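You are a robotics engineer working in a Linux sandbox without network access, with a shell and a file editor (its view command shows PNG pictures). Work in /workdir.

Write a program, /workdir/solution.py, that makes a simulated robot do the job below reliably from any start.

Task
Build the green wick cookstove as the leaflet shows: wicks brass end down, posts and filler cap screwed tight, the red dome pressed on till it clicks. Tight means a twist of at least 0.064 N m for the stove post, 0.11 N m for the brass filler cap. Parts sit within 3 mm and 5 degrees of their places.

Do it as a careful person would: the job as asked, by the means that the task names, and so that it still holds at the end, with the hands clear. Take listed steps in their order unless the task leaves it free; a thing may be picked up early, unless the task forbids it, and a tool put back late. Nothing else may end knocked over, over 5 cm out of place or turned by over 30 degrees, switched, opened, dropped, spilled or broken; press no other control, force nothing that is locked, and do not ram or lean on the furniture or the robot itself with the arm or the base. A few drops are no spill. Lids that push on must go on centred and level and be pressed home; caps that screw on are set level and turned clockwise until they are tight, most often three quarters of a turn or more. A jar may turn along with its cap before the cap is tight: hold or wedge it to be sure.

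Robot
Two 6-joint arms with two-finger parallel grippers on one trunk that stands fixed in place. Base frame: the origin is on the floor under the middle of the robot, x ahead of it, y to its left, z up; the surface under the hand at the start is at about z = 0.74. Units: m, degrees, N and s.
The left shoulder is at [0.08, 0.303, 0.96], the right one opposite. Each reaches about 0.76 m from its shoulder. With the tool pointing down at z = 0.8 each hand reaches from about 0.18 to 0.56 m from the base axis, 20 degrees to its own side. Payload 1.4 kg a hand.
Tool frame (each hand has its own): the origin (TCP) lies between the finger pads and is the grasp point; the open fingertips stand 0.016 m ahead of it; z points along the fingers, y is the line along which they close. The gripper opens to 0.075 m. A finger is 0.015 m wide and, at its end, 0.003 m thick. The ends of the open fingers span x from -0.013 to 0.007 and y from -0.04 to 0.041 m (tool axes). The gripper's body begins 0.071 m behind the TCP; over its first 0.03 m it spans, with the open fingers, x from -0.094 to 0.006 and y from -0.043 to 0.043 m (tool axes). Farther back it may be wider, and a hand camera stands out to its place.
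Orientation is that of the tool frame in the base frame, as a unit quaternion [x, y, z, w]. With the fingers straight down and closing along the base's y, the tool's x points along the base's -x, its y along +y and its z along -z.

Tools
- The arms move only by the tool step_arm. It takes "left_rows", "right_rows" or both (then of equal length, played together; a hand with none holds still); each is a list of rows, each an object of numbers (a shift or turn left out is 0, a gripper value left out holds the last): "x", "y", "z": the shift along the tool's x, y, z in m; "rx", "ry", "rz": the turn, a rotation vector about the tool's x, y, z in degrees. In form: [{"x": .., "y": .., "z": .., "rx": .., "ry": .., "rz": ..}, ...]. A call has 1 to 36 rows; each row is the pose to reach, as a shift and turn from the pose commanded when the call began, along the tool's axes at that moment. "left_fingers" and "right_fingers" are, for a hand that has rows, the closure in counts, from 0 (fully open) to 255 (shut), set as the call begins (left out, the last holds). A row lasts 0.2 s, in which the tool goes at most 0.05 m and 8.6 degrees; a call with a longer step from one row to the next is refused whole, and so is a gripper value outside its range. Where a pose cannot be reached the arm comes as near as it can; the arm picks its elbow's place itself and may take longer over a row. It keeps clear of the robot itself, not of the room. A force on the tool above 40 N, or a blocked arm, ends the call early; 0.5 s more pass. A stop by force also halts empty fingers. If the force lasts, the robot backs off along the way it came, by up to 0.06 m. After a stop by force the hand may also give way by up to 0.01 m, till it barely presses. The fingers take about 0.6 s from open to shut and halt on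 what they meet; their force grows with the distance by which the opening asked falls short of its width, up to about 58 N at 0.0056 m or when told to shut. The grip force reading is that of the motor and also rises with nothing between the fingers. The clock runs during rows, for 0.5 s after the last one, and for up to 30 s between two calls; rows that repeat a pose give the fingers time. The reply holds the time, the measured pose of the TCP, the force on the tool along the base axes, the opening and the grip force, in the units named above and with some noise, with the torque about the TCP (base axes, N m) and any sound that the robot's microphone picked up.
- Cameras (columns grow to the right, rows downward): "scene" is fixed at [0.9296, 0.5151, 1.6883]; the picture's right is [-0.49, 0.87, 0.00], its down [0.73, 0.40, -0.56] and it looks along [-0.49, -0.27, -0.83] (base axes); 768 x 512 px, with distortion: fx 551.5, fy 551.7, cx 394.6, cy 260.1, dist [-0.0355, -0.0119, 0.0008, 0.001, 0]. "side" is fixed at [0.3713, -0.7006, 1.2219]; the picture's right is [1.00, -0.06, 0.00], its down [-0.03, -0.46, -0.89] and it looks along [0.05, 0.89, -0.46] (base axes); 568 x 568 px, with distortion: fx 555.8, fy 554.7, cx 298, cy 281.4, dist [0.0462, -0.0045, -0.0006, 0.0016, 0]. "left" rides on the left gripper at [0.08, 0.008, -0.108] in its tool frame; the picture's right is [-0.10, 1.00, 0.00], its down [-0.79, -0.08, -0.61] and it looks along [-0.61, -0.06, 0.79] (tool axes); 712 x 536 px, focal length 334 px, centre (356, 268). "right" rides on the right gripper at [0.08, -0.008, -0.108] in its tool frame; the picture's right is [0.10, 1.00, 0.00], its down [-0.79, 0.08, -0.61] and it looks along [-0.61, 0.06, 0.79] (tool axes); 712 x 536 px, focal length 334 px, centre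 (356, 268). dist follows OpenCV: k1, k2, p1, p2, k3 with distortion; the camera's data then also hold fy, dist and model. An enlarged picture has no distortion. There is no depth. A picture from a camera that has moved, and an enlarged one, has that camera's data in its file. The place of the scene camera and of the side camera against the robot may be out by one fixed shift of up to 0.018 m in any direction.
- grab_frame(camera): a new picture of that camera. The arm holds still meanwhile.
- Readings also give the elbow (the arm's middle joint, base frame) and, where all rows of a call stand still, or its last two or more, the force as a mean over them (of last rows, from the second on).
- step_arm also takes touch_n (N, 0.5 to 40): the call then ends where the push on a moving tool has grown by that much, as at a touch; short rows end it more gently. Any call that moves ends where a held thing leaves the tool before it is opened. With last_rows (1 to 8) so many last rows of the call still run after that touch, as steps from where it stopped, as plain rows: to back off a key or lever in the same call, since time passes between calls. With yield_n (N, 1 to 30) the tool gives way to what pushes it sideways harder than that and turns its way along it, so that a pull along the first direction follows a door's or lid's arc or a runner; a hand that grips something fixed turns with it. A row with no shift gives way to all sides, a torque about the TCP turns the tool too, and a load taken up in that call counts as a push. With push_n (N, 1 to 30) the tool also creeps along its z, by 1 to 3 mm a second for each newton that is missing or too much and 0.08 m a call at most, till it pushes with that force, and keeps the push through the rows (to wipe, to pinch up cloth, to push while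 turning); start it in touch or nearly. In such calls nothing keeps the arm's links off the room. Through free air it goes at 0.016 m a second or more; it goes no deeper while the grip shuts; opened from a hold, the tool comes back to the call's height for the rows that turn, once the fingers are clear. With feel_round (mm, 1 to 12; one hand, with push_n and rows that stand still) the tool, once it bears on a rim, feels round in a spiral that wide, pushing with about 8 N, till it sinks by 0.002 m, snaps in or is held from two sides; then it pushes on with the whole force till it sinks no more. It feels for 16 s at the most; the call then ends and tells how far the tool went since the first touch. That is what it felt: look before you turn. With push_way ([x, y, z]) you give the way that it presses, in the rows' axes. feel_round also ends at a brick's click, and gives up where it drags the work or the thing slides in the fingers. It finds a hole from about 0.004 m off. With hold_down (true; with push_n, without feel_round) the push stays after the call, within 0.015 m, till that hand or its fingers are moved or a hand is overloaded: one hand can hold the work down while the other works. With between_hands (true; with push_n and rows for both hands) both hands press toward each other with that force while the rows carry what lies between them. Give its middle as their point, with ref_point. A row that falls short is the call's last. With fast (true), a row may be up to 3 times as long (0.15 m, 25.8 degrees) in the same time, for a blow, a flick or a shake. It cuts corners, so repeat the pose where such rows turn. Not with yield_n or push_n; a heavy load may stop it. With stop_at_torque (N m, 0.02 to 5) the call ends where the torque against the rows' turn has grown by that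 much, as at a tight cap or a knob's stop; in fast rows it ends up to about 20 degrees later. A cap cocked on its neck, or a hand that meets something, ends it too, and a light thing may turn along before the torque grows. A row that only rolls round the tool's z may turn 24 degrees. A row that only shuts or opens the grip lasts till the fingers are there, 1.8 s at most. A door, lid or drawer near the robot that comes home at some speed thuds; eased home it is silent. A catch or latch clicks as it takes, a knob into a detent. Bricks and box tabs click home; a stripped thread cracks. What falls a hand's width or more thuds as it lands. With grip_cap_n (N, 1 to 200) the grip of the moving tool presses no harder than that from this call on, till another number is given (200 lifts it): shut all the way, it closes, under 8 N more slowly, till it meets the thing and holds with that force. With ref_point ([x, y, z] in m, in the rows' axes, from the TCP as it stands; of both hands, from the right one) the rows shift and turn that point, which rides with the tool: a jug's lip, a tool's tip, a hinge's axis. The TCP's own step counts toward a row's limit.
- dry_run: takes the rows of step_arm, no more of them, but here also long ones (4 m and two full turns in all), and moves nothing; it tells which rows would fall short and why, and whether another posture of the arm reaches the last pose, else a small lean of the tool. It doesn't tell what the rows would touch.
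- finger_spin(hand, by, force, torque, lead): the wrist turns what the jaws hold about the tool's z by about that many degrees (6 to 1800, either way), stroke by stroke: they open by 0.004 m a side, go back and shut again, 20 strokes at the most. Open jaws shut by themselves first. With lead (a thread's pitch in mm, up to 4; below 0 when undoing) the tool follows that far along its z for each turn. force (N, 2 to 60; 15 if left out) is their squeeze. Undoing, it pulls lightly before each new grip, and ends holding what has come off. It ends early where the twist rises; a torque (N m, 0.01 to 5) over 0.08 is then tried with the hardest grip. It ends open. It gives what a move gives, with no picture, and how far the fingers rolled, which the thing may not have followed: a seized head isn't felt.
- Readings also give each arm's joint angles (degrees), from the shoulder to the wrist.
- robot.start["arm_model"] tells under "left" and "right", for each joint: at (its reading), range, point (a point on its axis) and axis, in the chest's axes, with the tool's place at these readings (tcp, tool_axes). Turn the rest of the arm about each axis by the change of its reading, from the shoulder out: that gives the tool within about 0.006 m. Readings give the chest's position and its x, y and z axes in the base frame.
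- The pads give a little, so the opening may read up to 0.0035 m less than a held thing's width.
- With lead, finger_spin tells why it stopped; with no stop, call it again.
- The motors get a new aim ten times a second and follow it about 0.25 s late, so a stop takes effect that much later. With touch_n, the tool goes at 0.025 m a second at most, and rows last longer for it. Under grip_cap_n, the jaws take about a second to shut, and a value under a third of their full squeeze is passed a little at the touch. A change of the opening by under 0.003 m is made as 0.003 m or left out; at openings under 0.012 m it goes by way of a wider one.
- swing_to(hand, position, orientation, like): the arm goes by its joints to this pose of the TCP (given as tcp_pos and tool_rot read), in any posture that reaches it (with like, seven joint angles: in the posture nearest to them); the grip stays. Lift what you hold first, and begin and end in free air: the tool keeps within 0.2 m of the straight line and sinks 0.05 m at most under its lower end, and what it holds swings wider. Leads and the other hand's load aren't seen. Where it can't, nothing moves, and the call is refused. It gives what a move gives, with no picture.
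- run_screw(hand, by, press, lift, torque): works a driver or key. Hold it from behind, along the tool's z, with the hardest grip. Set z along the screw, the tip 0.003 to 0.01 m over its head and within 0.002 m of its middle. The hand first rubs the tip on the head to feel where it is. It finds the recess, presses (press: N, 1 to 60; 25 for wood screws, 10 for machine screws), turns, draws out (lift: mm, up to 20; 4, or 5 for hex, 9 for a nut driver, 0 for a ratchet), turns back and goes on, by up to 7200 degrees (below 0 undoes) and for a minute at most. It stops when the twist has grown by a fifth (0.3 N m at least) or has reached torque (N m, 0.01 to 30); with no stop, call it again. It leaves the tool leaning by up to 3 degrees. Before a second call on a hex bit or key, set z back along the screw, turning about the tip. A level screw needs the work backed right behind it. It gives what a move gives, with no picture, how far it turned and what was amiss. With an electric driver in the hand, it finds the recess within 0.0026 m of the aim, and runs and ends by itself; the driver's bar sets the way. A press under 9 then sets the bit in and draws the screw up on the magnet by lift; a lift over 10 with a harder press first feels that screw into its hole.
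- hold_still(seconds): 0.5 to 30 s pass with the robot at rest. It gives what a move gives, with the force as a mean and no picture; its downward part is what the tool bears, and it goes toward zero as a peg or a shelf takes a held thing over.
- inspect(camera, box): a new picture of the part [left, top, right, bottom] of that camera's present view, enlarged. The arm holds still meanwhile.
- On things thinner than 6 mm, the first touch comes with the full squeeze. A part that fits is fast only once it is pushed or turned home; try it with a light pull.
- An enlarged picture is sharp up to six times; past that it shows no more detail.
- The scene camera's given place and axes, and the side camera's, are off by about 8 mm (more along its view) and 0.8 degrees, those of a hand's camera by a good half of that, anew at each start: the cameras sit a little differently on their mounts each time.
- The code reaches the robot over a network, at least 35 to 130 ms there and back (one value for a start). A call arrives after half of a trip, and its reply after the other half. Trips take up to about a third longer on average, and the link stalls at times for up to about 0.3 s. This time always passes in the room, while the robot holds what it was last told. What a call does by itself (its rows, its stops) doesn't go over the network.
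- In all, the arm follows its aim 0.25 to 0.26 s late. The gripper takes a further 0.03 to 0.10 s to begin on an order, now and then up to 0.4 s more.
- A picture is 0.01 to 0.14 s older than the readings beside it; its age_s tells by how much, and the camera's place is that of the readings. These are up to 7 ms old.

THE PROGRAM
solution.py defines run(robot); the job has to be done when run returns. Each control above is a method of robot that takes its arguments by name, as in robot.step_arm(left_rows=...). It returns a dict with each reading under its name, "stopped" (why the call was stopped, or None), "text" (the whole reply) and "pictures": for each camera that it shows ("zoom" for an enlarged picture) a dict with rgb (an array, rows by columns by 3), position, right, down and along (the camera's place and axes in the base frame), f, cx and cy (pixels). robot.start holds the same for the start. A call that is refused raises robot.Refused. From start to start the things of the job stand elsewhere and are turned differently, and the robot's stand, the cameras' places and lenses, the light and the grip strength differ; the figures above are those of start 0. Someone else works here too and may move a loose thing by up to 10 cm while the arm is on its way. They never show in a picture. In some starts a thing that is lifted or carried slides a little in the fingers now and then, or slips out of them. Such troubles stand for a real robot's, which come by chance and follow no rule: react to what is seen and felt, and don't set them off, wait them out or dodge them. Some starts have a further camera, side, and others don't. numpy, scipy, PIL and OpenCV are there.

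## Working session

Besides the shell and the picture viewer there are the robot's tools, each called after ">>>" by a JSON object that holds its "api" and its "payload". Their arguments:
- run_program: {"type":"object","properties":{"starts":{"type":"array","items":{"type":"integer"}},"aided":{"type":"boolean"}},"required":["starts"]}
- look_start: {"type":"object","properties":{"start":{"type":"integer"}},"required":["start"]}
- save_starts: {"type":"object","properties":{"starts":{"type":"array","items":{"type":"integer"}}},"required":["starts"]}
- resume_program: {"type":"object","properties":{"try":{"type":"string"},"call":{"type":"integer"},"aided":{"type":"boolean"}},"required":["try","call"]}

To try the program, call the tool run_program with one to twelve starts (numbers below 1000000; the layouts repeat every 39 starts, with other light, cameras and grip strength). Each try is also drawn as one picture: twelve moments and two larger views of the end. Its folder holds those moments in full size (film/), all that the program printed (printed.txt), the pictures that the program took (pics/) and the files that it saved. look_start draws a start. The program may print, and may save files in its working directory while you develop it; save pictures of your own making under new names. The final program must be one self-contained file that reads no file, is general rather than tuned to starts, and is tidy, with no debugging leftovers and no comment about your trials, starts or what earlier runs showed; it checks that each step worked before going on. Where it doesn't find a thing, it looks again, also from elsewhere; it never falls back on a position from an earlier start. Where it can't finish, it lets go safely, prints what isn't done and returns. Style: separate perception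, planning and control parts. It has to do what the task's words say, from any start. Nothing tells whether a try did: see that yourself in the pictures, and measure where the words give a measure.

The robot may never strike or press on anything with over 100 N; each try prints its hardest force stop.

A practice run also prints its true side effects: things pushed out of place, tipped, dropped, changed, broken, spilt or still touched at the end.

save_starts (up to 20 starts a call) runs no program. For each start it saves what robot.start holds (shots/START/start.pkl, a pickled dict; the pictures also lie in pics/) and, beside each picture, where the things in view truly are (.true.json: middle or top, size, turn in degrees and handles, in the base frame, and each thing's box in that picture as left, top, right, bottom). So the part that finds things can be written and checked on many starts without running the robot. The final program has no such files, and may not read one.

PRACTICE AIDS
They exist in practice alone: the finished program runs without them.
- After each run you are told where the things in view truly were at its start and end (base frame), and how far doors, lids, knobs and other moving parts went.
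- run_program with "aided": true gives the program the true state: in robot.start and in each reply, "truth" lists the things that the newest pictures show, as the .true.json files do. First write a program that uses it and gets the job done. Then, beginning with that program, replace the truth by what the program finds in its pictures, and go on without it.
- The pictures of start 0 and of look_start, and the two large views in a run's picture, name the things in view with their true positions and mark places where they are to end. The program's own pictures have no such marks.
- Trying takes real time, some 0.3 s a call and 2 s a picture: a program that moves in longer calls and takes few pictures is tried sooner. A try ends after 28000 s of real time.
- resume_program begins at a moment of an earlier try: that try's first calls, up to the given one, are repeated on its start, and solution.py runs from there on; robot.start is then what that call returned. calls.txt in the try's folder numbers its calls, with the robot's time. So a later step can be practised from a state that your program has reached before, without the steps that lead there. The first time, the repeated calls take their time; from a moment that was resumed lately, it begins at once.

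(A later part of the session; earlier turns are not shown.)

```bash
cd /workdir && cat src/room.py src/staging.py
```

```text
from finding import *
import itertools


def balls_along(corners, radius, gap):
    """Balls (x, y, z, radius) along a chain of corners, all in mm."""
    corners = np.array(corners, float)
    points = [np.linspace(a, b, int(np.linalg.norm(b - a) / gap) + 2) for a, b in zip(corners, corners[1:])]
    return np.c_[np.concatenate(points), np.full(sum(map(len, points)), radius)] * MM


@lru_cache(maxsize=None)
def finger_balls(width):
    """Balls that outline the fingers, in the tool's axes, for an opening in whole mm."""
    chains = [([(7, 0, -13), (7, 0, 16), (-5, 0, 16), (-15, 0, 6), (-28, 0, -13)], 3), ([(7, 6.5, -13), (7, 2, 16), (-5, 2, 16), (-28, 4, -13)], 3),
              ([(7, 0, -13), (7, 0, -66)], 7), ([(7, 6.5, -13), (7, 16, -35), (7, 34, -66)], 7),
              ([(-28, 2, -13), (-36, 2, -25), (-80, 5, -66)], 7), ([(-10, 6, -13), (-20, 13, -35), (-45, 28, -66)], 7)]
    one = np.concatenate([balls_along(corners, 0, gap) for corners, gap in chains]) + [0, width * MM / 2, 0, 0]
    return np.r_[one, one * [1, -1, 1, 1]]


def body_balls():
    """Balls that outline the gripper's rail, motor and camera, in the tool's axes."""
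    chains = [balls_along([(-2, -62, z), (-2, 62, z), (-86, 45, z), (-86, -45, z), (-2, -62, z)], 9, 12) for z in (-74, -93)]
    chains += [balls_along([(-44, 0, -95), (-44, 0, -170)], 34, 20), balls_along([(-10, 0, -128), (80, 0, -128)], 12, 14)]
    return np.concatenate(chains + [balls_along([(90, -8, -121), (90, 8, -121)], 24, 20)])


BODY_BALLS = body_balls()
TRUNK = [bulk(0, 820, 895, (35, 0), half=(125, 425)), bulk(45, 895, 1800, (-40, 0))] + [bulk(62, 895, 1020, (60, y)) for y in (-300, 300)]


def carry_balls(t, balls):
    return np.c_[apply(t, balls[:, :3]), balls[:, 3]]


@lru_cache(maxsize=None)
def skin(model):
    """Balls that outline a thing, in its own axes."""
    rings = []
    for x, y, half_x, half_y, _, radius, low, high, turn in model.bulks:
        count = 4 * int(radius / 0.0064 + 1)
        around = np.array([polar(1, a) for a in (np.arange(count) + 0.5) * 360 / count])
        outline = (around * radius + np.sign(around) * (half_x, half_y)) @ rot([0, 0, turn])[:2, :2].T + (x, y)
        rings += [np.c_[outline, np.full(len(outline), z), np.zeros(len(outline))] for z in np.linspace(low, high, int((high - low) / 0.02) + 2)]
    return np.concatenate(rings)


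def outline(thing):
    return apply(thing.pose, skin(thing.model)[:, :3])


def arm_balls(kin, t, width):
    """Balls that outline the hand, the wrist and the forearm when the tool is at t."""
    elbow, pitch, yaw = kin.frames(kin.inverse(t)[0])[0][2:5]
    links = np.r_[np.linspace(elbow, pitch, 7), np.linspace(pitch, yaw, 3)]
    return np.r_[carry_balls(t, np.r_[finger_balls(int(np.ceil(width / MM))), BODY_BALLS]), np.c_[links, np.full(len(links), 0.045)]]


def bulks_at(model, t):
    """The room that a thing takes when it stands upright at pose t."""
    bulks = model.bulks.copy()
    bulks[:, :2] = apply(t, np.c_[bulks[:, :2], np.zeros(len(bulks))])[:, :2]
    bulks[:, 6:8] += t[2, 3]
    bulks[:, 8] += np.radians(bearing(t[:3, 0]))
    return bulks


def gaps(bulks, balls):
    """The distance from each ball to the nearest of the bulks."""
    x, y, half_x, half_y, bore, radius, floor, top, turn = bulks.T[:, :, None]
    dx, dy, c, s = balls[:, 0] - x, balls[:, 1] - y, np.cos(turn), np.sin(turn)
    out = np.hypot(np.maximum(np.abs(c * dx + s * dy) - half_x, 0), np.maximum(np.abs(c * dy - s * dx) - half_y, 0))
    side, over = np.maximum(out - radius, bore - out), np.maximum(floor - balls[:, 2], balls[:, 2] - top)
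    distance = np.hypot(np.maximum(side, 0), np.maximum(over, 0)) + np.minimum(np.maximum(side, over), 0)
    return distance.min(axis=0, initial=1.0) - balls[:, 3]


class Room:
    """The table and whatever stands on it."""
    FAR = 0.05

    def __init__(self, many):
        self.bulks = np.concatenate([np.zeros((0, 9))] + list(many))
        self.extent = np.hypot(self.bulks[:, 2], self.bulks[:, 3]) + self.bulks[:, 5]

    def plus(self, *many):
        return Room([self.bulks, *many])

    def clearance(self, balls, table=True):
        low, high = (balls[:, :3] - balls[:, 3:]).min(axis=0) - self.FAR, (balls[:, :3] + balls[:, 3:]).max(axis=0) + self.FAR
        near = np.all((self.bulks[:, :2] + self.extent[:, None] > low[:2]) & (self.bulks[:, :2] - self.extent[:, None] < high[:2]), axis=1)
        least = min(self.FAR, low[2] + self.FAR - TABLE) if table else self.FAR
        bulks = self.bulks[near & (self.bulks[:, 7] > low[2])]
        return gaps(bulks, balls[balls[:, 2] - balls[:, 3] < bulks[:, 7].max(initial=0) + self.FAR]).min(initial=least)


class Mover:
    """An arm as the planner sees it: its opening and the balls of what it carries, in the tool's axes."""
    CRUISE = 0.125

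    def __init__(self, tool, width, load=None):
        self.tool, self.kin, self.width, self.load = tool, tool.kin, width, load

    def stretch(self, t, margin=3.0):
        """How much more the arm could stretch at this pose (m); below 0 where it cannot take the pose."""
        (q, slack), camera = self.kin.inverse(t), apply(t, CAMERA)
        clear_of_trunk = np.linalg.norm((camera - self.kin.base)[:2]) > 0.1 + margin / 100 and camera[0] > 0.09 + margin / 50
        if slack < 0 or not clear_of_trunk:
            return -1.0
        read, read_slack = self.kin.inverse(pose(-self.tool.shift) @ t)
        read -= self.tool.lasting
        inside = np.all(np.minimum(q + 2, read) > self.kin.LOW + margin) and np.all(np.maximum(q - 2, read) < self.kin.HIGH - margin)
        return slack - 1.6 * max(0.0, slack - read_slack) if inside and abs(q[0]) < 100 and q[2] < 150 else -1.0

    def clearance(self, room, t):
        least = room.clearance(arm_balls(self.kin, t, self.width))
        return least if self.load is None else min(least, room.clearance(carry_balls(t, self.load)))

    def passes(self, room, poses, gap, slack=0.001):
        return all(self.stretch(t) > slack for t in poses) and all(self.clearance(room, t) > gap for t in poses)

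    def sweep(self, a, b):
        """Poses from a to b that swing round the shoulder."""
        spoke_a, spoke_b = a[:3, 3] - self.kin.base, b[:3, 3] - self.kin.base
        about = lambda degrees: pose(self.kin.base) @ pose(axes=rot_z(degrees)) @ pose(-self.kin.base)
        swing = wrap(bearing(spoke_b) - bearing(spoke_a))
        back = about(-swing) @ b
        count = int(max(np.linalg.norm(spoke_b - spoke_a) / 0.02, np.degrees(np.linalg.norm(offset(a, back)[3:])) / 5)) + 1
        return [about(swing * share) @ blend(a, back, share) for share in np.arange(1, count + 1) / count]

    def drawn_in(self, t, height, pull):
        """The pose lifted to that height and drawn toward the shoulder, at least by pull and as far as reach demands."""
        inward = unit((self.kin.base - t[:3, 3]) * [1, 1, 0])
        poses = [pose(inward * d) @ raised(t, max(0.0, height - t[2, 3])) for d in pull + np.arange(0, 0.2, 0.01)]
        t = next((p for p in poses if self.kin.inverse(p)[1] > 0.008 + max(0.0, 1.6 * inward @ self.tool.shift)), poses[0])
        bent = max(0.0, self.tool.reading(t)[3] - 78) * (self.load is None)
        return t @ pose(axes=rot([0, -np.radians(bent), 0]))

    def column(self, t, height):
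        """The highest pose within reach straight above t, up to that height."""
        rises = itertools.takewhile(lambda h: self.stretch(raised(t, h), 1.0) > 0.003, np.arange(0.005, height - t[2, 3], 0.005))
        return raised(t, max(rises, default=0.0))

    def through(self, stops):
        return [t for a, b in zip(stops, stops[1:]) if not np.allclose(a, b) for t in self.sweep(a, b)] or stops[-1:]

    def detour(self, start, goal, free):
        """Grows trees of random moves from both ends till a free move joins them. Returns the poses on that way, or None."""
        random, trees = np.random.default_rng(0), ([[start]], [[goal]])
        for k in range(900):
            near, far = trees[k % 2], trees[1 - k % 2]
            path = near[random.integers(len(near))]
            shift, (turn, nod) = random.normal([0, 0, 0.015], 0.04), random.normal(0, [14, 0.12])
            t = pose(path[-1][:3, 3] + shift, rot_z(turn) @ path[-1][:3, :3] @ rot([0, nod, 0]))
            if free(self.sweep(path[-1], t)):
                near.append(path + [t])
                other = min(far, key=lambda p: np.linalg.norm((p[-1] - t)[:3, 3]))
                if free(self.sweep(t, other[-1])):
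                    rest, stops = (near[-1] + other[::-1])[::-1 if k % 2 else 1][1:], [start]
                    while rest:
                        far = next((i for i in range(len(rest) - 1, 0, -1) if free(self.sweep(stops[-1], rest[i]))), 0)
                        stops, rest = stops + [rest[far]], rest[far + 1:]
                    return self.through(stops)
        return None

    def route(self, room, start, goal, wander=False):
        """Poses that lead from start to goal clear of everything, or None: up, across and down, or else by any detour."""
        ends = [(t[:3, 3], self.clearance(room, t)) for t in (start, goal)]
        if ends[1][1] <= 0 or self.stretch(goal, 0) <= 0:
            return None

        def free(poses, gap=0.008):
            needed = lambda t: min(gap, *(least - 0.001 + 0.1 * np.linalg.norm(t[:3, 3] - at) for at, least in ends))
            return all(self.stretch(t, 0) > 0 for t in poses) and all(self.clearance(room, t) >= needed(t) for t in poses)

        if wander:
            return self.detour(start, goal, free)
        heights = min(start[2, 3], goal[2, 3]) + np.arange(0, 0.32, 0.03)
        if np.linalg.norm((goal - start)[:2, 3]) > 0.06:
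            cruise = TABLE + self.CRUISE + (0 if self.load is None else -np.min(self.load[:, :3] @ goal[2, :3]))
            heights = sorted(heights, key=lambda h: h - cruise if h > cruise else 1 + cruise - h)
        for gap, pull, height in itertools.product((0.015, 0.007), (0.0, 0.06, 0.14), heights):
            poses = self.through([start, self.column(start, height), self.drawn_in(start, height, pull),
                                  self.drawn_in(goal, height, pull), self.column(goal, height), goal])
            if free(poses, gap):
                return poses
        return None

    def vantages(self, room, point, distance, lean=25, veer=0):
        """Tool poses whose camera shows the point in front of the fingers, those nearest to the wish first."""
        toward = bearing(point - self.kin.base)
        wishes = itertools.product(distance * np.array([1, 1.2, 1.45, 1.8, 2.3]), range(-5, 66, 10), range(-90, 91, 15), (20, 12, 28))
        cost = lambda w: abs(np.log(w[0] / distance)) * 3 + abs(w[1] - lean) / 25 + abs(w[2] - veer) / 35 + abs(w[3] - 20) / 12
        for far, leaning, veering, early in sorted(wishes, key=cost):
            axes = tool_axes(toward + veering, leaning)
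            ray = tool_axes(toward + veering, leaning + CAMERA_PITCH - early)[:, 2]
            t = pose(point - far * ray - axes @ CAMERA, axes)
            if self.passes(room, [t], 0.025, 0.006):
                yield t
from planning import *

SHOULDERS = np.array([Kinematics(side).base[:2] for side in ('left', 'right')])


def lean_for(points, height, spare=0.015):
    """How far each of the two hands must lean to get over these points (x, y) at that height above the table, with stretch to spare."""
    kin, leans = Kinematics('left'), np.arange(0, 73, 4)
    out, _, down = np.array([tool_axes(0, lean) @ [kin.CRANK, 0, kin.WRIST + kin.HAND] for lean in leans]).T
    span = kin.UPPER + np.hypot(kin.FORE, kin.FORE_SIDE) - spare
    reach = kin.SHOULDER + out + np.sqrt(span ** 2 - (TABLE + height - down - kin.base[2]) ** 2)
    distance = np.linalg.norm(np.reshape(points, (-1, 2)) - SHOULDERS[:, None], axis=2)
    return np.interp(distance, reach, leans) + 300 * np.maximum(distance - reach[-1], 0)


def awkwardness(lean):
    return (np.maximum(lean - Reach.BEST_LEAN, 0) / 18) ** 2


def grip_height(model):
    return GRIPS[model].spots[0][2] * MM


def floor_balls(points, radius):
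    return np.c_[points, np.full(len(points), TABLE + MM), np.full(len(points), radius)]


def spoke(at, turns):
    """The point at (mm) of a thing, counted from its middle, when the thing has these turns."""
    return polar(np.hypot(*at) * MM, bearing(at) + turns).T


class Tow:
    """A pull on a standing thing: the grip, the thing's poses on the way and the small parts that it would run over."""

    def __init__(self, grip, poses, swept):
        self.grip, self.poses, self.swept = grip, poses, swept
        self.side = self.hold = None


class Layout:
    """Plans how to bring things to where the arms reach them well, on the stretch of table on which they were found."""
    SMALL = (DOME, CAP, SPREADER)
    DRAG_RADIUS = 0.075
    WAYS, LENGTHS = np.arange(0, 360, 10), np.arange(0, 0.301, 0.01)

    def __init__(self, things):
        self.things = things
        points = np.concatenate([outline(thing)[:, :2] for thing in things])
        self.edges = ConvexHull(np.r_[points, np.c_[np.full(len(points), points[:, 0].min()), points[:, 1]]]).equations
        self.grid = np.array(list(itertools.product(*(np.arange(low, high, 0.02) for low, high in zip(points.min(axis=0), points.max(axis=0))))))

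    def inset(self, points):
        """How far the points lie inside the known table."""
        return -(points @ self.edges[:, :2].T + self.edges[:, 2]).max(axis=1)

    def bulks(self, apart):
        return np.concatenate([TRUNK] + [bulks_at(o.model, o.pose) for o in self.things if not any(map(o.rides_on, apart))])

    def tank_effort(self, middles, turns):
        """How awkward the whole job is with the tank at these places."""
        total = 3 * (np.maximum(0.11 - self.inset(middles), 0) / 0.05) ** 2 + (np.maximum(0.42 - middles[:, 0], 0) / 0.02) ** 2
        total += (np.maximum(0.02 - self.inset(middles + spoke(PEG, turns)), 0) / 0.01) ** 2
        for model, (places, height, (_, _, rise, _)) in ASSEMBLY.items():
            part = next(o for o in self.things if o.model is model)
            taking = awkwardness(lean_for(part.pose[:2, 3], grip_height(model) + 0.05)) * (model not in self.SMALL)
            for at in places:
                points, level = middles + spoke(at, turns), height * MM + grip_height(model)
                behind = 0
                if model in (DOME, CAP):
                    rays = points - SHOULDERS[:, None]
                    behind = 40 * ramp(np.sum(rays * (points - middles), axis=2) / np.linalg.norm(rays, axis=2), 0.035, 0.09)
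                putting = awkwardness(lean_for(points, level + rise * MM) + behind * (model is DOME) / 4)
                cost = np.minimum(np.maximum(taking, putting), putting + (5 if model is RING else 2)).min(axis=0)
                if model is RING:
                    cost += cost ** 2 / 3
                if model in THREADS:
                    cost += awkwardness(lean_for(points, level, 0.04) + behind).min(axis=0)
                total += cost / np.sqrt(len(places))
        return total

    def ring_effort(self, middles, turns):
        return 3 * awkwardness(lean_for(middles, grip_height(RING), 0.05)).min(axis=0) + (np.maximum(0.1 - self.inset(middles), 0) / 0.02) ** 2

    def trails(self, thing, at):
        """The middles and turns that a thing takes as its point at is pulled each way over each length. It follows like a trailer."""
        radius, turn = np.hypot(*at) * MM, bearing(thing.pose[:3, 0])
        skew = wrap(bearing(at) + turn - self.WAYS)[:, None]
        fading = np.exp(-self.LENGTHS * radius / (radius ** 2 + self.DRAG_RADIUS ** 2))
        turns = (turn - skew + 2 * np.degrees(np.arctan(np.tan(np.radians(skew) / 2) * fading))).ravel()
        pulled = (polar(1, self.WAYS).T[:, None] * self.LENGTHS[:, None]).reshape(-1, 2)
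        return thing.pose[:2, 3] + spoke(at, turn) + pulled - spoke(at, turns), turns, np.repeat(np.abs(skew) < 125, len(self.LENGTHS))

    def offers(self, thing, grip, effort):
        """The tows by one grip that leave the thing better placed, each with its cost."""
        middles, turns, steady = self.trails(thing, grip.spots[0][:2])
        shape = len(self.WAYS), len(self.LENGTHS)
        balls = floor_balls(middles, thing.model.bulks[0, 5] + 0.015 * (thing.model is RING))
        ever = lambda flags: np.logical_or.accumulate(flags.reshape(shape), axis=1).ravel()
        small = [o for o in self.things if o.model in self.SMALL and o.parent is None]
        bulks = self.bulks([thing] + small)
        gap = gaps(bulks, balls)
        if thing.model is TANK:
            gap = np.minimum(gap, gaps(bulks, floor_balls(middles + spoke(KNOB, turns), 0.014) + [0, 0, 0.07, 0]))
        allowed = steady & ~ever(gap < np.minimum(0.012, gap[0] - 0.002 + 0.15 * np.tile(self.LENGTHS, shape[0]))) & (self.inset(middles) > 0.06)
        swept = {o: ever(gaps(bulks_at(o.model, o.pose), balls) < 0.02) for o in small}
        cost = effort(middles, turns)
        cost += 0.3 * sum(swept.values()) + 0.002 * np.abs(turns - turns[0]) - cost[0]
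        for k in np.flatnonzero(allowed & (cost < -0.6)):
            steps = np.r_[k - k % shape[1]:k:3, k]
            yield cost[k], lambda k=k, steps=steps: Tow(grip, [pose([*middles[i], TABLE], rot_z(turns[i])) for i in steps], [o for o in small if swept[o][k]])

    def tow(self, thing, reaches):
        """The tow that helps most, with the arm's side and its hold, or None. Reaches tells each side's reach without some things."""
        effort = self.tank_effort if thing.model is TANK else self.ring_effort
        small = [o for o in self.things if o.model in self.SMALL]
        options = []
        for grip in HITCHES[thing.model]:
            holds = sorted(((cost, side, hold) for side, reach in reaches(small).items() for cost, hold in reach.grasps(thing.pose, grip)), key=lambda option: option[0])
            options += [(cost + 0.2 * holds[0][0], make, holds) for cost, make in self.offers(thing, grip, effort) if holds]
        for _, make, holds in sorted(options, key=lambda option: option[0])[:400]:
            tow = make()
            around = reaches([thing] + tow.swept)
            rated = ((cost + around[side].strain(tow.poses[-1] @ hold, 0.03), side, hold) for cost, side, hold in holds)
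            for cost, side, hold in sorted(rated, key=lambda option: option[0])[:6]:
                if cost < holds[0][0] + 3 and all(around[side].strain(t @ hold, 0) + around[side].crowding(t @ hold, 0.03, tow.grip.opening) < np.inf for t in tow.poses):
                    tow.side, tow.hold = side, hold
                    return tow
        return None

    def spots(self, part, goal, rise, trail=()):
        """Free places on the table for a part, off the tank's trail, best first for bringing it there and later on to the goal."""
        model, grid = part.model, self.grid
        level = grip_height(model)
        gap = gaps(np.concatenate([self.bulks([part])] + [bulks_at(TANK, t) for t in trail]), floor_balls(grid, model.radius))
        here, there = (awkwardness(lean_for(points, level + 0.04)) for points in (part.pose[:2, 3], grid))
        last = awkwardness(lean_for(goal[:2, 3], goal[2, 3] - TABLE + level + rise))
        cost = np.maximum(here, there).min(axis=0) + np.maximum(there, last).min(axis=0) + (0.025 / np.maximum(gap, MM)) ** 2
        cost += np.linalg.norm(grid - part.pose[:2, 3], axis=1) + 30 * np.maximum(0.36 - grid[:, 0], 0)
        free = np.flatnonzero((gap > 0.02) & (self.inset(grid) > model.radius + 0.005))
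        return [Seat(None, pose([*grid[k], TABLE])) for k in free[np.argsort(cost[free])][:24:3]]
```

```bash
cd /workdir && cat src/parts.py src/finding.py src/devrec.py src/exp0.py build.py ed.py
```

```text
from shapes import *
from functools import cached_property, lru_cache

TABLE = 0.74
TUBES = [polar(36.76, 22.5 + 45 * k) for k in range(8)]
STUDS = [polar(87.9, a) for a in (-30, 90, 210)]
FINS = (30, 150, 270)
PEG, NECK, KNOB = polar(92.5, 30), polar(92.5, -90), polar(126, 135)
WICK_HOLES = [(36.0 * x, 40.0 * y) for y in (-0.5, 0.5) for x in (-1.5, -0.5, 0.5, 1.5)]
POST_HOLES = [(46.0 * x, 0.0) for x in (-1, 0, 1)]


def bulk(radius, low, high, at=(0, 0), bore=-1e3, half=(0, 0), turn=0.0):
    """An upright room-taker in mm: a rounded box, a rod or a tube."""
    return np.r_[np.array([at[0], at[1], half[0], half[1], bore, radius, low, high]) * MM, np.radians(turn)]


class Model:
    """How a thing looks and what room it takes. Its origin is the middle of its foot."""

    def __init__(self, name, body, bulks, details=()):
        self.name, self.body, self.details, self.bulks = name, body, list(details), np.array(bulks)
        self.solids = self.body + self.details
        self.height = self.bulks[:, 7].max()
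        self.radius = np.max(np.hypot(*self.bulks[:, :2].T) + np.hypot(*self.bulks[:, 2:4].T) + self.bulks[:, 5])
        self.middle = UP * self.height / 2


def tank_model():
    body = [Lathe([(0, 0, 0), (112.1, 0, -0.3), (114.1, 6.8, -0.5), (114.1, 9.4, -0.5), (112.2, 9.5, 0), (112.2, 47.6, -1),
                   (108.6, 54.7, -1), (99.4, 56.3, -1), (0, 56.3, 0)], GREEN),
            Lathe([(0, 91.4, 0), (64, 91.4, 1), (64, 100.9, 1), (60.7, 100.9, 1), (60.7, 95, 0.5), (25.8, 95, 0.3),
                   (25.8, 98.7, 0.3), (21.8, 104, 1), (0, 104, 0)]),
            Lathe([(0, 56, 0), (42, 56, 0), (42, 91.4, 0), (0, 91.4, 0)], sides=0)]
    details = [Lathe([(0, 55.3, 0), (5.85, 55.3, 1), (5.85, 63.3, -1), (4.85, 64.3, -1), (0, 64.3, 0)], WHITE, PEG),
               Lathe([(0, 55.3, 0), (10.2, 55.3, 0.5), (10.2, 66.5, -1), (9.5, 67.2, -1), (0, 67.2, 0)], BRASS, NECK),
               Spot(8.2, 67.2, (-1, 0, 1), NECK),
               Hull([rot_z(135) @ [r, *(polar(13.4, a) + (0, 74.6))] for r in (121, 130.8) for a in range(0, 360, 30)], DARK, 0.7)]
    for at in TUBES:
        details += [Lathe([(0, 95, 0), (5.96, 95, 0.7), (5.96, 100.9, 1), (0, 100.9, 0)], BRASS, at), Spot(3.9, 100.9, DARK, at)]
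    details += [Lathe([(0, 55.3, 0), (2.45, 55.3, 1), (2.45, 66, -1), (1.45, 67, -1), (0, 67, 0)], WHITE, at) for at in STUDS]
    bulks = [bulk(113, 0, 56), bulk(43, 56, 95), bulk(64, 91, 101), bulk(24, 95, 104), bulk(6, 56, 64.5, PEG), bulk(10.2, 56, 67.2, NECK),
             bulk(3, 71, 78, polar(85, 135), half=(40, 0), turn=135), bulk(5, 61, 88, KNOB, half=(0, 9), turn=135)]
    return Model('tank', body, bulks + [bulk(2.5, 56, 67, at) for at in STUDS], details)


def block_model(name, width, height, holes, bore):
    return Model(name, [box((-75, 75), (-width / 2, width / 2), (0, height), crease=1.0)] + [Spot(bore, height, ANY, at, 0.5) for at in holes],
                 [bulk(0, 0, height, half=(75, width / 2))])


def tube_model(name, radius, height, step=ANY):
    bore = radius - 0.5
    return Model(name, [Lathe([(bore, 0, 1), (radius, 0, 1), (radius, height, 1), (bore, height, 1), (bore, 0, 1)], step)],
                 [bulk(radius + 0.4, 0, height, bore=bore - 0.4)])


def ring_model():
    body = [Lathe([(67.9, 0, 0.5), (105, 0, 0.5), (105, 2.7, 1), (67.9, 2.7, 1), (67.9, 0, 0.5)], DARK)]
    fin = [(71, 2.7), (102.5, 2.7), (102.5, 19.5), (98.4, 24.3), (40.3, 24.3), (40.3, 12.2)]
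    details = [Lathe([(4.6, 0, 0), (8, 0, 0), (8, 2.7, 0), (4.6, 2.7, -1), (4.6, 0, 0)], DARK, at, 0, False) for at in STUDS]
    details += [Hull([rot_z(a) @ [r, y, z] for r, z in fin for y in (-2.3, 2.3)], DARK) for a in FINS]
    return Model('pot ring', body, [bulk(105, 0, 2.7, bore=68)] + [bulk(2.3, 3, 24.3, polar(71.4, a), half=(29, 0), turn=a) for a in FINS], details)


TANK = tank_model()
RING = ring_model()
WICK_BLOCK = block_model('wick block', 84, 35.8, WICK_HOLES, 4.45)
POST_BLOCK = block_model('post block', 62, 35, POST_HOLES, 7.8)
WICK = Model('wick', [Lathe([(0, 0, 0), (2.6, 0, -1), (3.66, 2, -1), (3.66, 39.7, 0.5), (0, 39.7, 0)], BRASS),
                      Lathe([(0, 39.7, 0), (3.9, 39.7, 0), (3.9, 67.7, -1), (3.07, 70, 1), (0, 70, 0)], WHITE)], [bulk(4, 0, 70)])
POST = Model('post', [Lathe([(0, 0, 0), (7, 0, 1), (7, 142, 1), (0, 142, 0)], DARK),
                      Lathe([(0, 142, 0), (3.5, 142, 0.5), (3.5, 151.5, -1), (1.5, 156, 1), (0, 156, 0)])], [bulk(7, 0, 142), bulk(3.5, 142, 156)])
INNER = tube_model('inner sleeve', 28.7, 65)
OUTER = tube_model('outer sleeve', 46.2, 80)
SHIELD = tube_model('heat shield', 59.4, 95, GREEN)
SPREADER = Model('flame spreader', [Lathe([(0, 8, 0), (31, 8, 1), (31, 10.5, 1), (7, 10.5, 0.4), (7, 26, 0.7), (5, 28, 0.7), (0, 28, 0)])],
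                 [bulk(31, 0, 10.5), bulk(7, 10.5, 28)])
CAP = Model('filler cap', [Lathe([(0, 0, 0), (14.1, 0, 1), (14.1, 14.2, -1), (13.3, 15.6, -1), (0, 15.6, 0)], BRASS)], [bulk(14.1, 0, 15.6)])
DOME = Model('red dome', [Lathe([(0, 0, 0), (10.5, 0, 1), (10.5, 16, 0.7), (6, 21.1, 0.7), (0, 21.1, 0)], RED)], [bulk(10.5, 0, 21.1)])
STOCK = {WICK_BLOCK: (WICK, WICK_HOLES), POST_BLOCK: (POST, POST_HOLES)}
HOLE_FLOOR = 8.0


def stock_solids(model):
    """The parts that stand in a full block."""
    part, holes = STOCK.get(model, (None, ()))
    return [solid.shifted((*at, HOLE_FLOOR)) for at in holes for solid in part.solids]


@lru_cache(maxsize=None)
def hand_solids(width):
    """Generous bodies of the gripper's parts, in the tool's axes, for an opening in whole mm."""
    solids = [box((-94, 6), (-50, 50), (-101, -66))]
    if width < 17:
        solids.append(box((-80, 8), (-width / 2 - 1, width / 2 + 1), (-66, -8)))
    knee = [(8, -1, -13), (8, 8, -13), (-28, -1, -13), (-28, 5, -13)]
    for corners in ([(8, -1, 18), (8, 3, 18), (-7, -1, 18), (-7, 3, 18)], [(8, -1, -66), (8, 34, -66), (-80, -1, -66), (-80, 20, -66)]):
        solids += [Hull([(x, side * (y + width / 2), z) for x, y, z in corners + knee]) for side in (1, -1)]
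    return solids


def finger_outlines(width):
    lines = [([(7, 1.38, 15), (7, 6.56, -13.3), (7, 15.6, -35)], (0, 1, 0)),
             ([(6, 0, 16), (-5.25, 0, 16), (-15.3, 0, 6), (-35.7, 0, -25)], (0, -1, 0)),
             ([(7, 0.2, 13.2), (7, 2, 13.2)], (0, 0, 1))]
    return [Wire([(x, side * (y + width / MM / 2), z) for x, y, z in corners], np.multiply(out, (1, side, 1)), DARK)
            for corners, out in lines for side in (1, -1)]
from belief import *
from parts import *

CELL = 2 * MM


def ramp(value, low, high):
    return np.clip((value - low) / (high - low), 0, 1)


def circle(radius, count=48):
    """Points round a circle (mm), each with the direction of its normal (degrees)."""
    return [(*polar(radius, a), a) for a in np.arange(count) * 360 / count]


def rectangle(length, width):
    return ([(x, side * width / 2, 90) for x in np.linspace(-0.45, 0.45, 14) * length for side in (-1, 1)]
            + [(side * length / 2, y, 0) for y in np.linspace(-0.4, 0.4, 8) * width for side in (-1, 1)])


# Colours go by brightness, redness and blueness against the table's, all as logarithms.
COLOURS = {'green': lambda l, r, b: ramp(-r, 0.2, 0.4),
           'red': lambda l, r, b: ramp(r, 0.35, 0.6) * ramp(b, -0.1, 0.05),
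           'brass': lambda l, r, b: ramp(-b, 0.1, 0.4) * ramp(r, -0.25, -0.1),
           'wood': lambda l, r, b: ramp(r, 0.07, 0.17) * ramp(-b, -0.1, 0.0),
           'black': lambda l, r, b: ramp(b - l, 0.3, 0.8) * ramp(r, -0.4, -0.25),
           'steel': lambda l, r, b: ramp(b, 0.03, 0.15) * ramp(r, -0.35, -0.22) * ramp(l, -0.8, -0.5),
           'dull': lambda l, r, b: ramp(-l, 0.0, 0.35) * ramp(r, -0.3, -0.15) * ramp(-b, -0.25, -0.15),
           'table': lambda l, r, b: ramp(-np.hypot(r, b), -0.16, -0.08) * ramp(-abs(l), -0.7, -0.4)}


class Mark:
    """What gives a thing away from above: a level outline at some height (mm), its colour inside and the table round it."""

    def __init__(self, height, outline, colour, inside, around, turns=(0,)):
        self.height, self.colour, self.turns = height * MM, colour, turns
        self.outline, self.inside, self.around = (np.array(points, float) for points in (outline, inside, around))


MARKS = {TANK: Mark(52, circle(111), 'green', circle(100), circle(135)),
         SHIELD: Mark(95, circle(59.4), 'green', circle(55), circle(72)),
         OUTER: Mark(80, circle(46.2), 'dull', circle(41), circle(58)),
         INNER: Mark(65, circle(28.7), 'dull', circle(24), circle(40)),
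         SPREADER: Mark(9.5, circle(31), 'steel', circle(23), circle(40)),
         CAP: Mark(13, circle(14.1, 24), 'brass', circle(10, 12), circle(26, 24)),
         DOME: Mark(13, circle(10.5, 24), 'red', circle(5, 8), circle(24, 24)),
         RING: Mark(3, circle(105) + circle(68, 32), 'black', circle(75) + circle(97), circle(118) + circle(40)),
         WICK_BLOCK: Mark(35.8, rectangle(150, 84), 'wood', rectangle(134, 68), rectangle(180, 114), range(0, 180, 4)),
         POST_BLOCK: Mark(35, rectangle(150, 62), 'wood', rectangle(134, 46), rectangle(180, 92), range(0, 180, 4))}


class View:
    """A picture with the camera's pose in the base frame and the bodies, in the camera's axes, that ride in front of it."""

    def __init__(self, picture, camera, screens=(), frame=None):
        self.picture, self.camera, self.screens, self.frame = picture, camera, list(screens), frame
        self.mask = np.ones(picture.rgb.shape[:2], np.float32)
        for solids, t in self.screens:
            for corners in (apply(t, s.corners) for s in solids):
                cv2.fillConvexPoly(self.mask, cv2.convexHull(np.clip(picture.pixels(corners), -3e4, 3e4).astype(np.int32)), 0.0)

    def look_down(self, xs, ys, height):
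        """The picture laid onto a level plane, and where it shows that plane."""
        x, y = np.meshgrid(xs, ys)
        points = apply(inv(self.camera), np.stack([x, y, np.full_like(x, TABLE + height)], axis=-1))
        pixels = self.picture.pixels(points)
        seen = self.picture.inside(pixels) * (points[..., 2] > 0.03) * self.picture.sample(pixels, self.mask)
        return self.picture.sample(pixels), seen.astype(np.float32)

    @cached_property
    def table_colour(self):
        image, seen = self.look_down(np.arange(0.3, 0.85, 0.005), np.arange(-0.45, 0.7, 0.005), 0)
        logs = np.log(image[seen > 0.5] + 8)
        hue = np.c_[logs[:, 0] - logs[:, 1], logs[:, 2] - logs[:, 1]]
        weight = (hue[:, 0] > -0.05) * (hue[:, 0] < 0.35) * (hue[:, 1] < -0.12) * ramp(logs[:, 1], 4.0, 4.5) + 1e-6
        middle = np.array([0.12, -0.3])
        for width in (0.15, 0.08, 0.05, 0.04):
            near = weight * np.exp(-0.5 * np.sum((hue - middle) ** 2, axis=1) / width ** 2) + 1e-12
            middle = near @ hue / near.sum()
        return near @ logs / near.sum()

    def colour(self, name, rgb):
        logs = np.log(rgb + 8) - self.table_colour
        return COLOURS[name](logs.mean(axis=-1), logs[..., 0] - logs[..., 1], logs[..., 2] - logs[..., 1]).astype(np.float32)


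def propose(view, mark, low, high, keep=5):
    """The likeliest places (likeness, pose) of a thing standing on the table between the corners low and high."""
    pad = int(np.abs(mark.around[:, :2]).max() * 1.45 * MM / CELL)
    xs, ys = (np.arange(a - pad * CELL, b + pad * CELL, CELL) for a, b in zip(low, high))
    image, seen = view.look_down(xs, ys, mark.height)
    logs = np.log(image + 12)
    slope_x, slope_y = (cv2.Sobel(logs, cv2.CV_32F, *order, scale=1 / 8) for order in ((1, 0), (0, 1)))
    steps = []
    for a in np.radians(np.arange(0, 180, 15)):
        across, along = (np.linalg.norm(u * slope_x + v * slope_y, axis=2) for u, v in ((np.cos(a), np.sin(a)), (-np.sin(a), np.cos(a))))
        size = np.maximum(across - along, 0).astype(np.float32)
        steps.append(cv2.dilate(size / (size + 0.06) * seen, np.ones((3, 3))) + 0.25 * (1 - seen))
    inside, around = (view.colour(name, image) * seen + 0.3 * (1 - seen) for name in (mark.colour, 'table'))

    def gather(points, turn, layer):
        cells = np.round(points[:, :2] @ rot_z(turn)[:2, :2].T * MM / CELL).astype(int) + pad
        return sum(layer(normal + turn)[j:j + len(ys) - 2 * pad, i:i + len(xs) - 2 * pad] for (i, j), normal in zip(cells, points[:, 2])) / len(points)

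    best, best_turn = 0, 0
    for turn in mark.turns:
        likeness = (gather(mark.outline, turn, lambda a: steps[round(a / 15) % 12]) * (0.15 + gather(mark.inside, turn, lambda a: inside))
                    * (0.15 + np.minimum(gather(mark.around, turn, lambda a: around), 0.55)))
        best, best_turn = np.maximum(best, likeness), np.where(likeness > best, turn, best_turn)
    peaks = np.argwhere(best == cv2.dilate(best, np.ones((13, 13))))
    peaks = peaks[np.argsort(-best[tuple(peaks.T)])[:keep]]
    return [(best[j, i], pose([xs[i + pad], ys[j + pad], TABLE], rot_z(best_turn[j, i]))) for j, i in peaks]
import pickle as _pickle, time as _time, traceback as _tb
np.set_printoptions(precision=2, suppress=True, linewidth=220)
U = np.r_[[1e3] * 3, [57.3] * 3]
REC = None
T0 = _time.time()
_DEV = open('dev.txt', 'w')


def dev(*a):
    print(*a, file=_DEV, flush=True)


class Recorder:
    """Development only: logs every call."""
    def __init__(self, robot):
        global REC
        REC = self
        self._r = robot
        self.start = robot.start
        self.Refused = robot.Refused
        self.log = []
        self.n = 0
        self.truth = robot.start.get('truth', [])

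    def __getattr__(self, name):
        if name.startswith('_'): raise AttributeError(name)
        f = getattr(self._r, name)
        def call(**kw):
            r = f(**kw)
            self.n += 1
            self.truth = r.get('truth', self.truth)
            self.log.append((name, kw, {k: v for k, v in r.items() if k != 'pictures'},
                             {c: {k: v for k, v in p.items() if k != 'rgb'} for c, p in r.get('pictures', {}).items()}))
            return r
        return call

    def note(self, tag, data):
        self.log.append(('note', tag, data, None))

    def save(self):
        with open('log.pkl', 'wb') as f:
            _pickle.dump(self.log, f)


def extra(A):
    return [l for l in A.text.split('\n') if not l.startswith(('left_', 'right_', 'chest', 'clock', 'left joints', 'right joints'))]


def debug(tag, *a):
    n = '[%d %.0f %.0f]' % (REC.n, _time.process_time(), _time.time() - T0) if REC else ''
    if tag == 'observe':
        thing, view, fit = a
        t = inv(view.camera) @ thing.pose
        dev(n, 'obs', thing.model.name, 'f%.0f' % view.picture.f, 'score %.2f n%d' % (fit.score, fit.count), offset(t, fit.pose) * U)
        if REC: REC.note('observe', dict(n=REC.n, name=thing.model.name, expect=t, fit=fit.pose, score=fit.score, camera=view.camera, screens=[s[1] for s in view.screens]))
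    elif tag == 'fingers':
        dev(n, 'fingers %.2f' % a[2].score, a[2].pose[:3, 3] * 1e3)
    elif tag == 'search':
        dev(n, 'search', a[0].name, ' | '.join('%.2f %.2f (%.0f %.0f)' % (o[0], r[1], *r[2][:2, 3] * 1e3) for o, r in zip(a[1], a[2])))
    elif tag == 'travel':
        if a[2] is None:
            dev(n, 'NO ROUTE', a[0].side, a[0].pose[:3, 3], a[1][:3, 3])
            if REC: checkpoint('noroute', (a[3], a[0], a[1]), 'nr_')
    elif tag == 'arm':
        A, t = a[1], a[2] if len(a) > 2 else None
        dev(n, a[0], 'w%.1f' % (A.width * 1e3), 'F', A.force, 'T', A.torque, '' if t is None else np.r_[A.pose[:3, 3] - t[:3, 3], rotvec(A.pose[:3, :3] @ t[:3, :3].T)] * U, A.stopped or '', extra(A) or '')
    elif tag == 'rel':
        A, seat = a[1], a[2]; p = A.load.pose
        dev(n, a[0], 'miss', np.r_[p[:3, 3] - seat.pose[:3, 3], p[:2, 2]] * U[:5], 'F', A.force, 'w%.1f' % (A.width * 1e3), (A.stopped or '')[:60], extra(A) or '')
    elif tag == 'checkpoint':
        if REC: checkpoint(a[0], a[1])
    elif tag == 'truth':
        if REC and REC.truth: dev(n, 'truth', [(t['name'], t['centre'], t['yaw'], t['tilt']) for t in REC.truth if 'tank' in t['name'] or a[0].split()[-1] in t['name'] and t['centre'][2] > 0.79 and a[0] != 'wick'])
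    else:
        dev(n, tag, *a)


def checkpoint(name, state, stem='ck_'):
    """Development only: saves the program's state, to resume from this call."""
    class P(_pickle.Pickler):
        def persistent_id(self, o):
            if o is REC: return 'robot'
            if isinstance(o, Model): return 'model:' + o.name
            if isinstance(o, Grip): return 'grip:' + next(m.name for m, g in GRIPS.items() if g is o)
            if isinstance(o, type) and globals().get(o.__name__) is o and o.__module__ == Cell.__module__: return 'class:' + o.__name__
    with open(stem + '%d.pkl' % REC.n, 'wb') as f: P(f).dump((REC.n, state))
    dev('CHECKPOINT', name, REC.n)


def restore(path):
    models = {m.name: m for m in globals().values() if isinstance(m, Model)}
    class Un(_pickle.Unpickler):
        def persistent_load(self, k):
            return REC if k == 'robot' else models[k[6:]] if k[:6] == 'model:' else GRIPS[models[k[5:]]] if k[:5] == 'grip:' else globals()[k[6:]]
    n, state = Un(open(path, 'rb')).load()
    if REC: REC.n = n
    return state
def run(robot):
    robot = Recorder(robot)
    try:
        test(robot)
    except Exception:
        _tb.print_exc(file=__import__('sys').stdout)
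    finally:
        robot.save()


def test(robot):
    Job(robot).run()
import sys,re,os
CORE=[n for n in 'head kin shapes parts vision belief finding room planning staging arm eyes work fitter job'.split() if os.path.exists(f'src/{n}.py')]
PARTS=dict(kin="Geometry",vision="Perception",room="Planning",arm="Control")
def build(extra=(),core=CORE,strip=False):
    imports=[]; body=[]; head=''
    for n in list(core)+list(extra):
        s=open(f'src/{n}.py').read()
        if n=='head': head=s; continue
        keep=[]
        for l in s.split('\n'):
            if re.match(r'from \w+ import \*',l): continue
            if re.match(r'(import |from \S+ import )',l):
                if l not in imports: imports.append(l)
                continue
            keep.append(l)
        if not extra and strip: keep=[l for l in keep if not l.strip().startswith('debug(')]
        title=PARTS.get(n)
        body.append(('# %s %s\n\n'%(title,'-'*(117-len(title))) if title else '')+'\n'.join(keep).strip('\n'))
    imports.sort(key=lambda l:(l.startswith('from'),l))
    return head+'\n'.join(imports)+'\n\n\n'+'\n\n\n'.join(body)+'\n'
if __name__=='__main__':
    open('solution.py','w').write(build(sys.argv[1:],strip=True)); os.system('python -m py_compile solution.py && wc -l solution.py')
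def sub(f,a,b,n=1):
    f='/workdir/src/'+f.replace('src/','').replace('.py','')+'.py'; s=open(f).read(); assert s.count(a)>=1,(f,a); open(f,'w').write(s.replace(a,b) if n==0 else s.replace(a,b,n))
def swap(f,start,end,new):
    """replaces from the line starting with `start` up to (not including) the one starting with `end`"""
    f='/workdir/src/'+f.replace('src/','').replace('.py','')+'.py'; s=open(f).read(); i=s.index(start); j=len(s) if end is None else s.index(end,i+len(start)); open(f,'w').write(s[:i]+new+s[j:])
```

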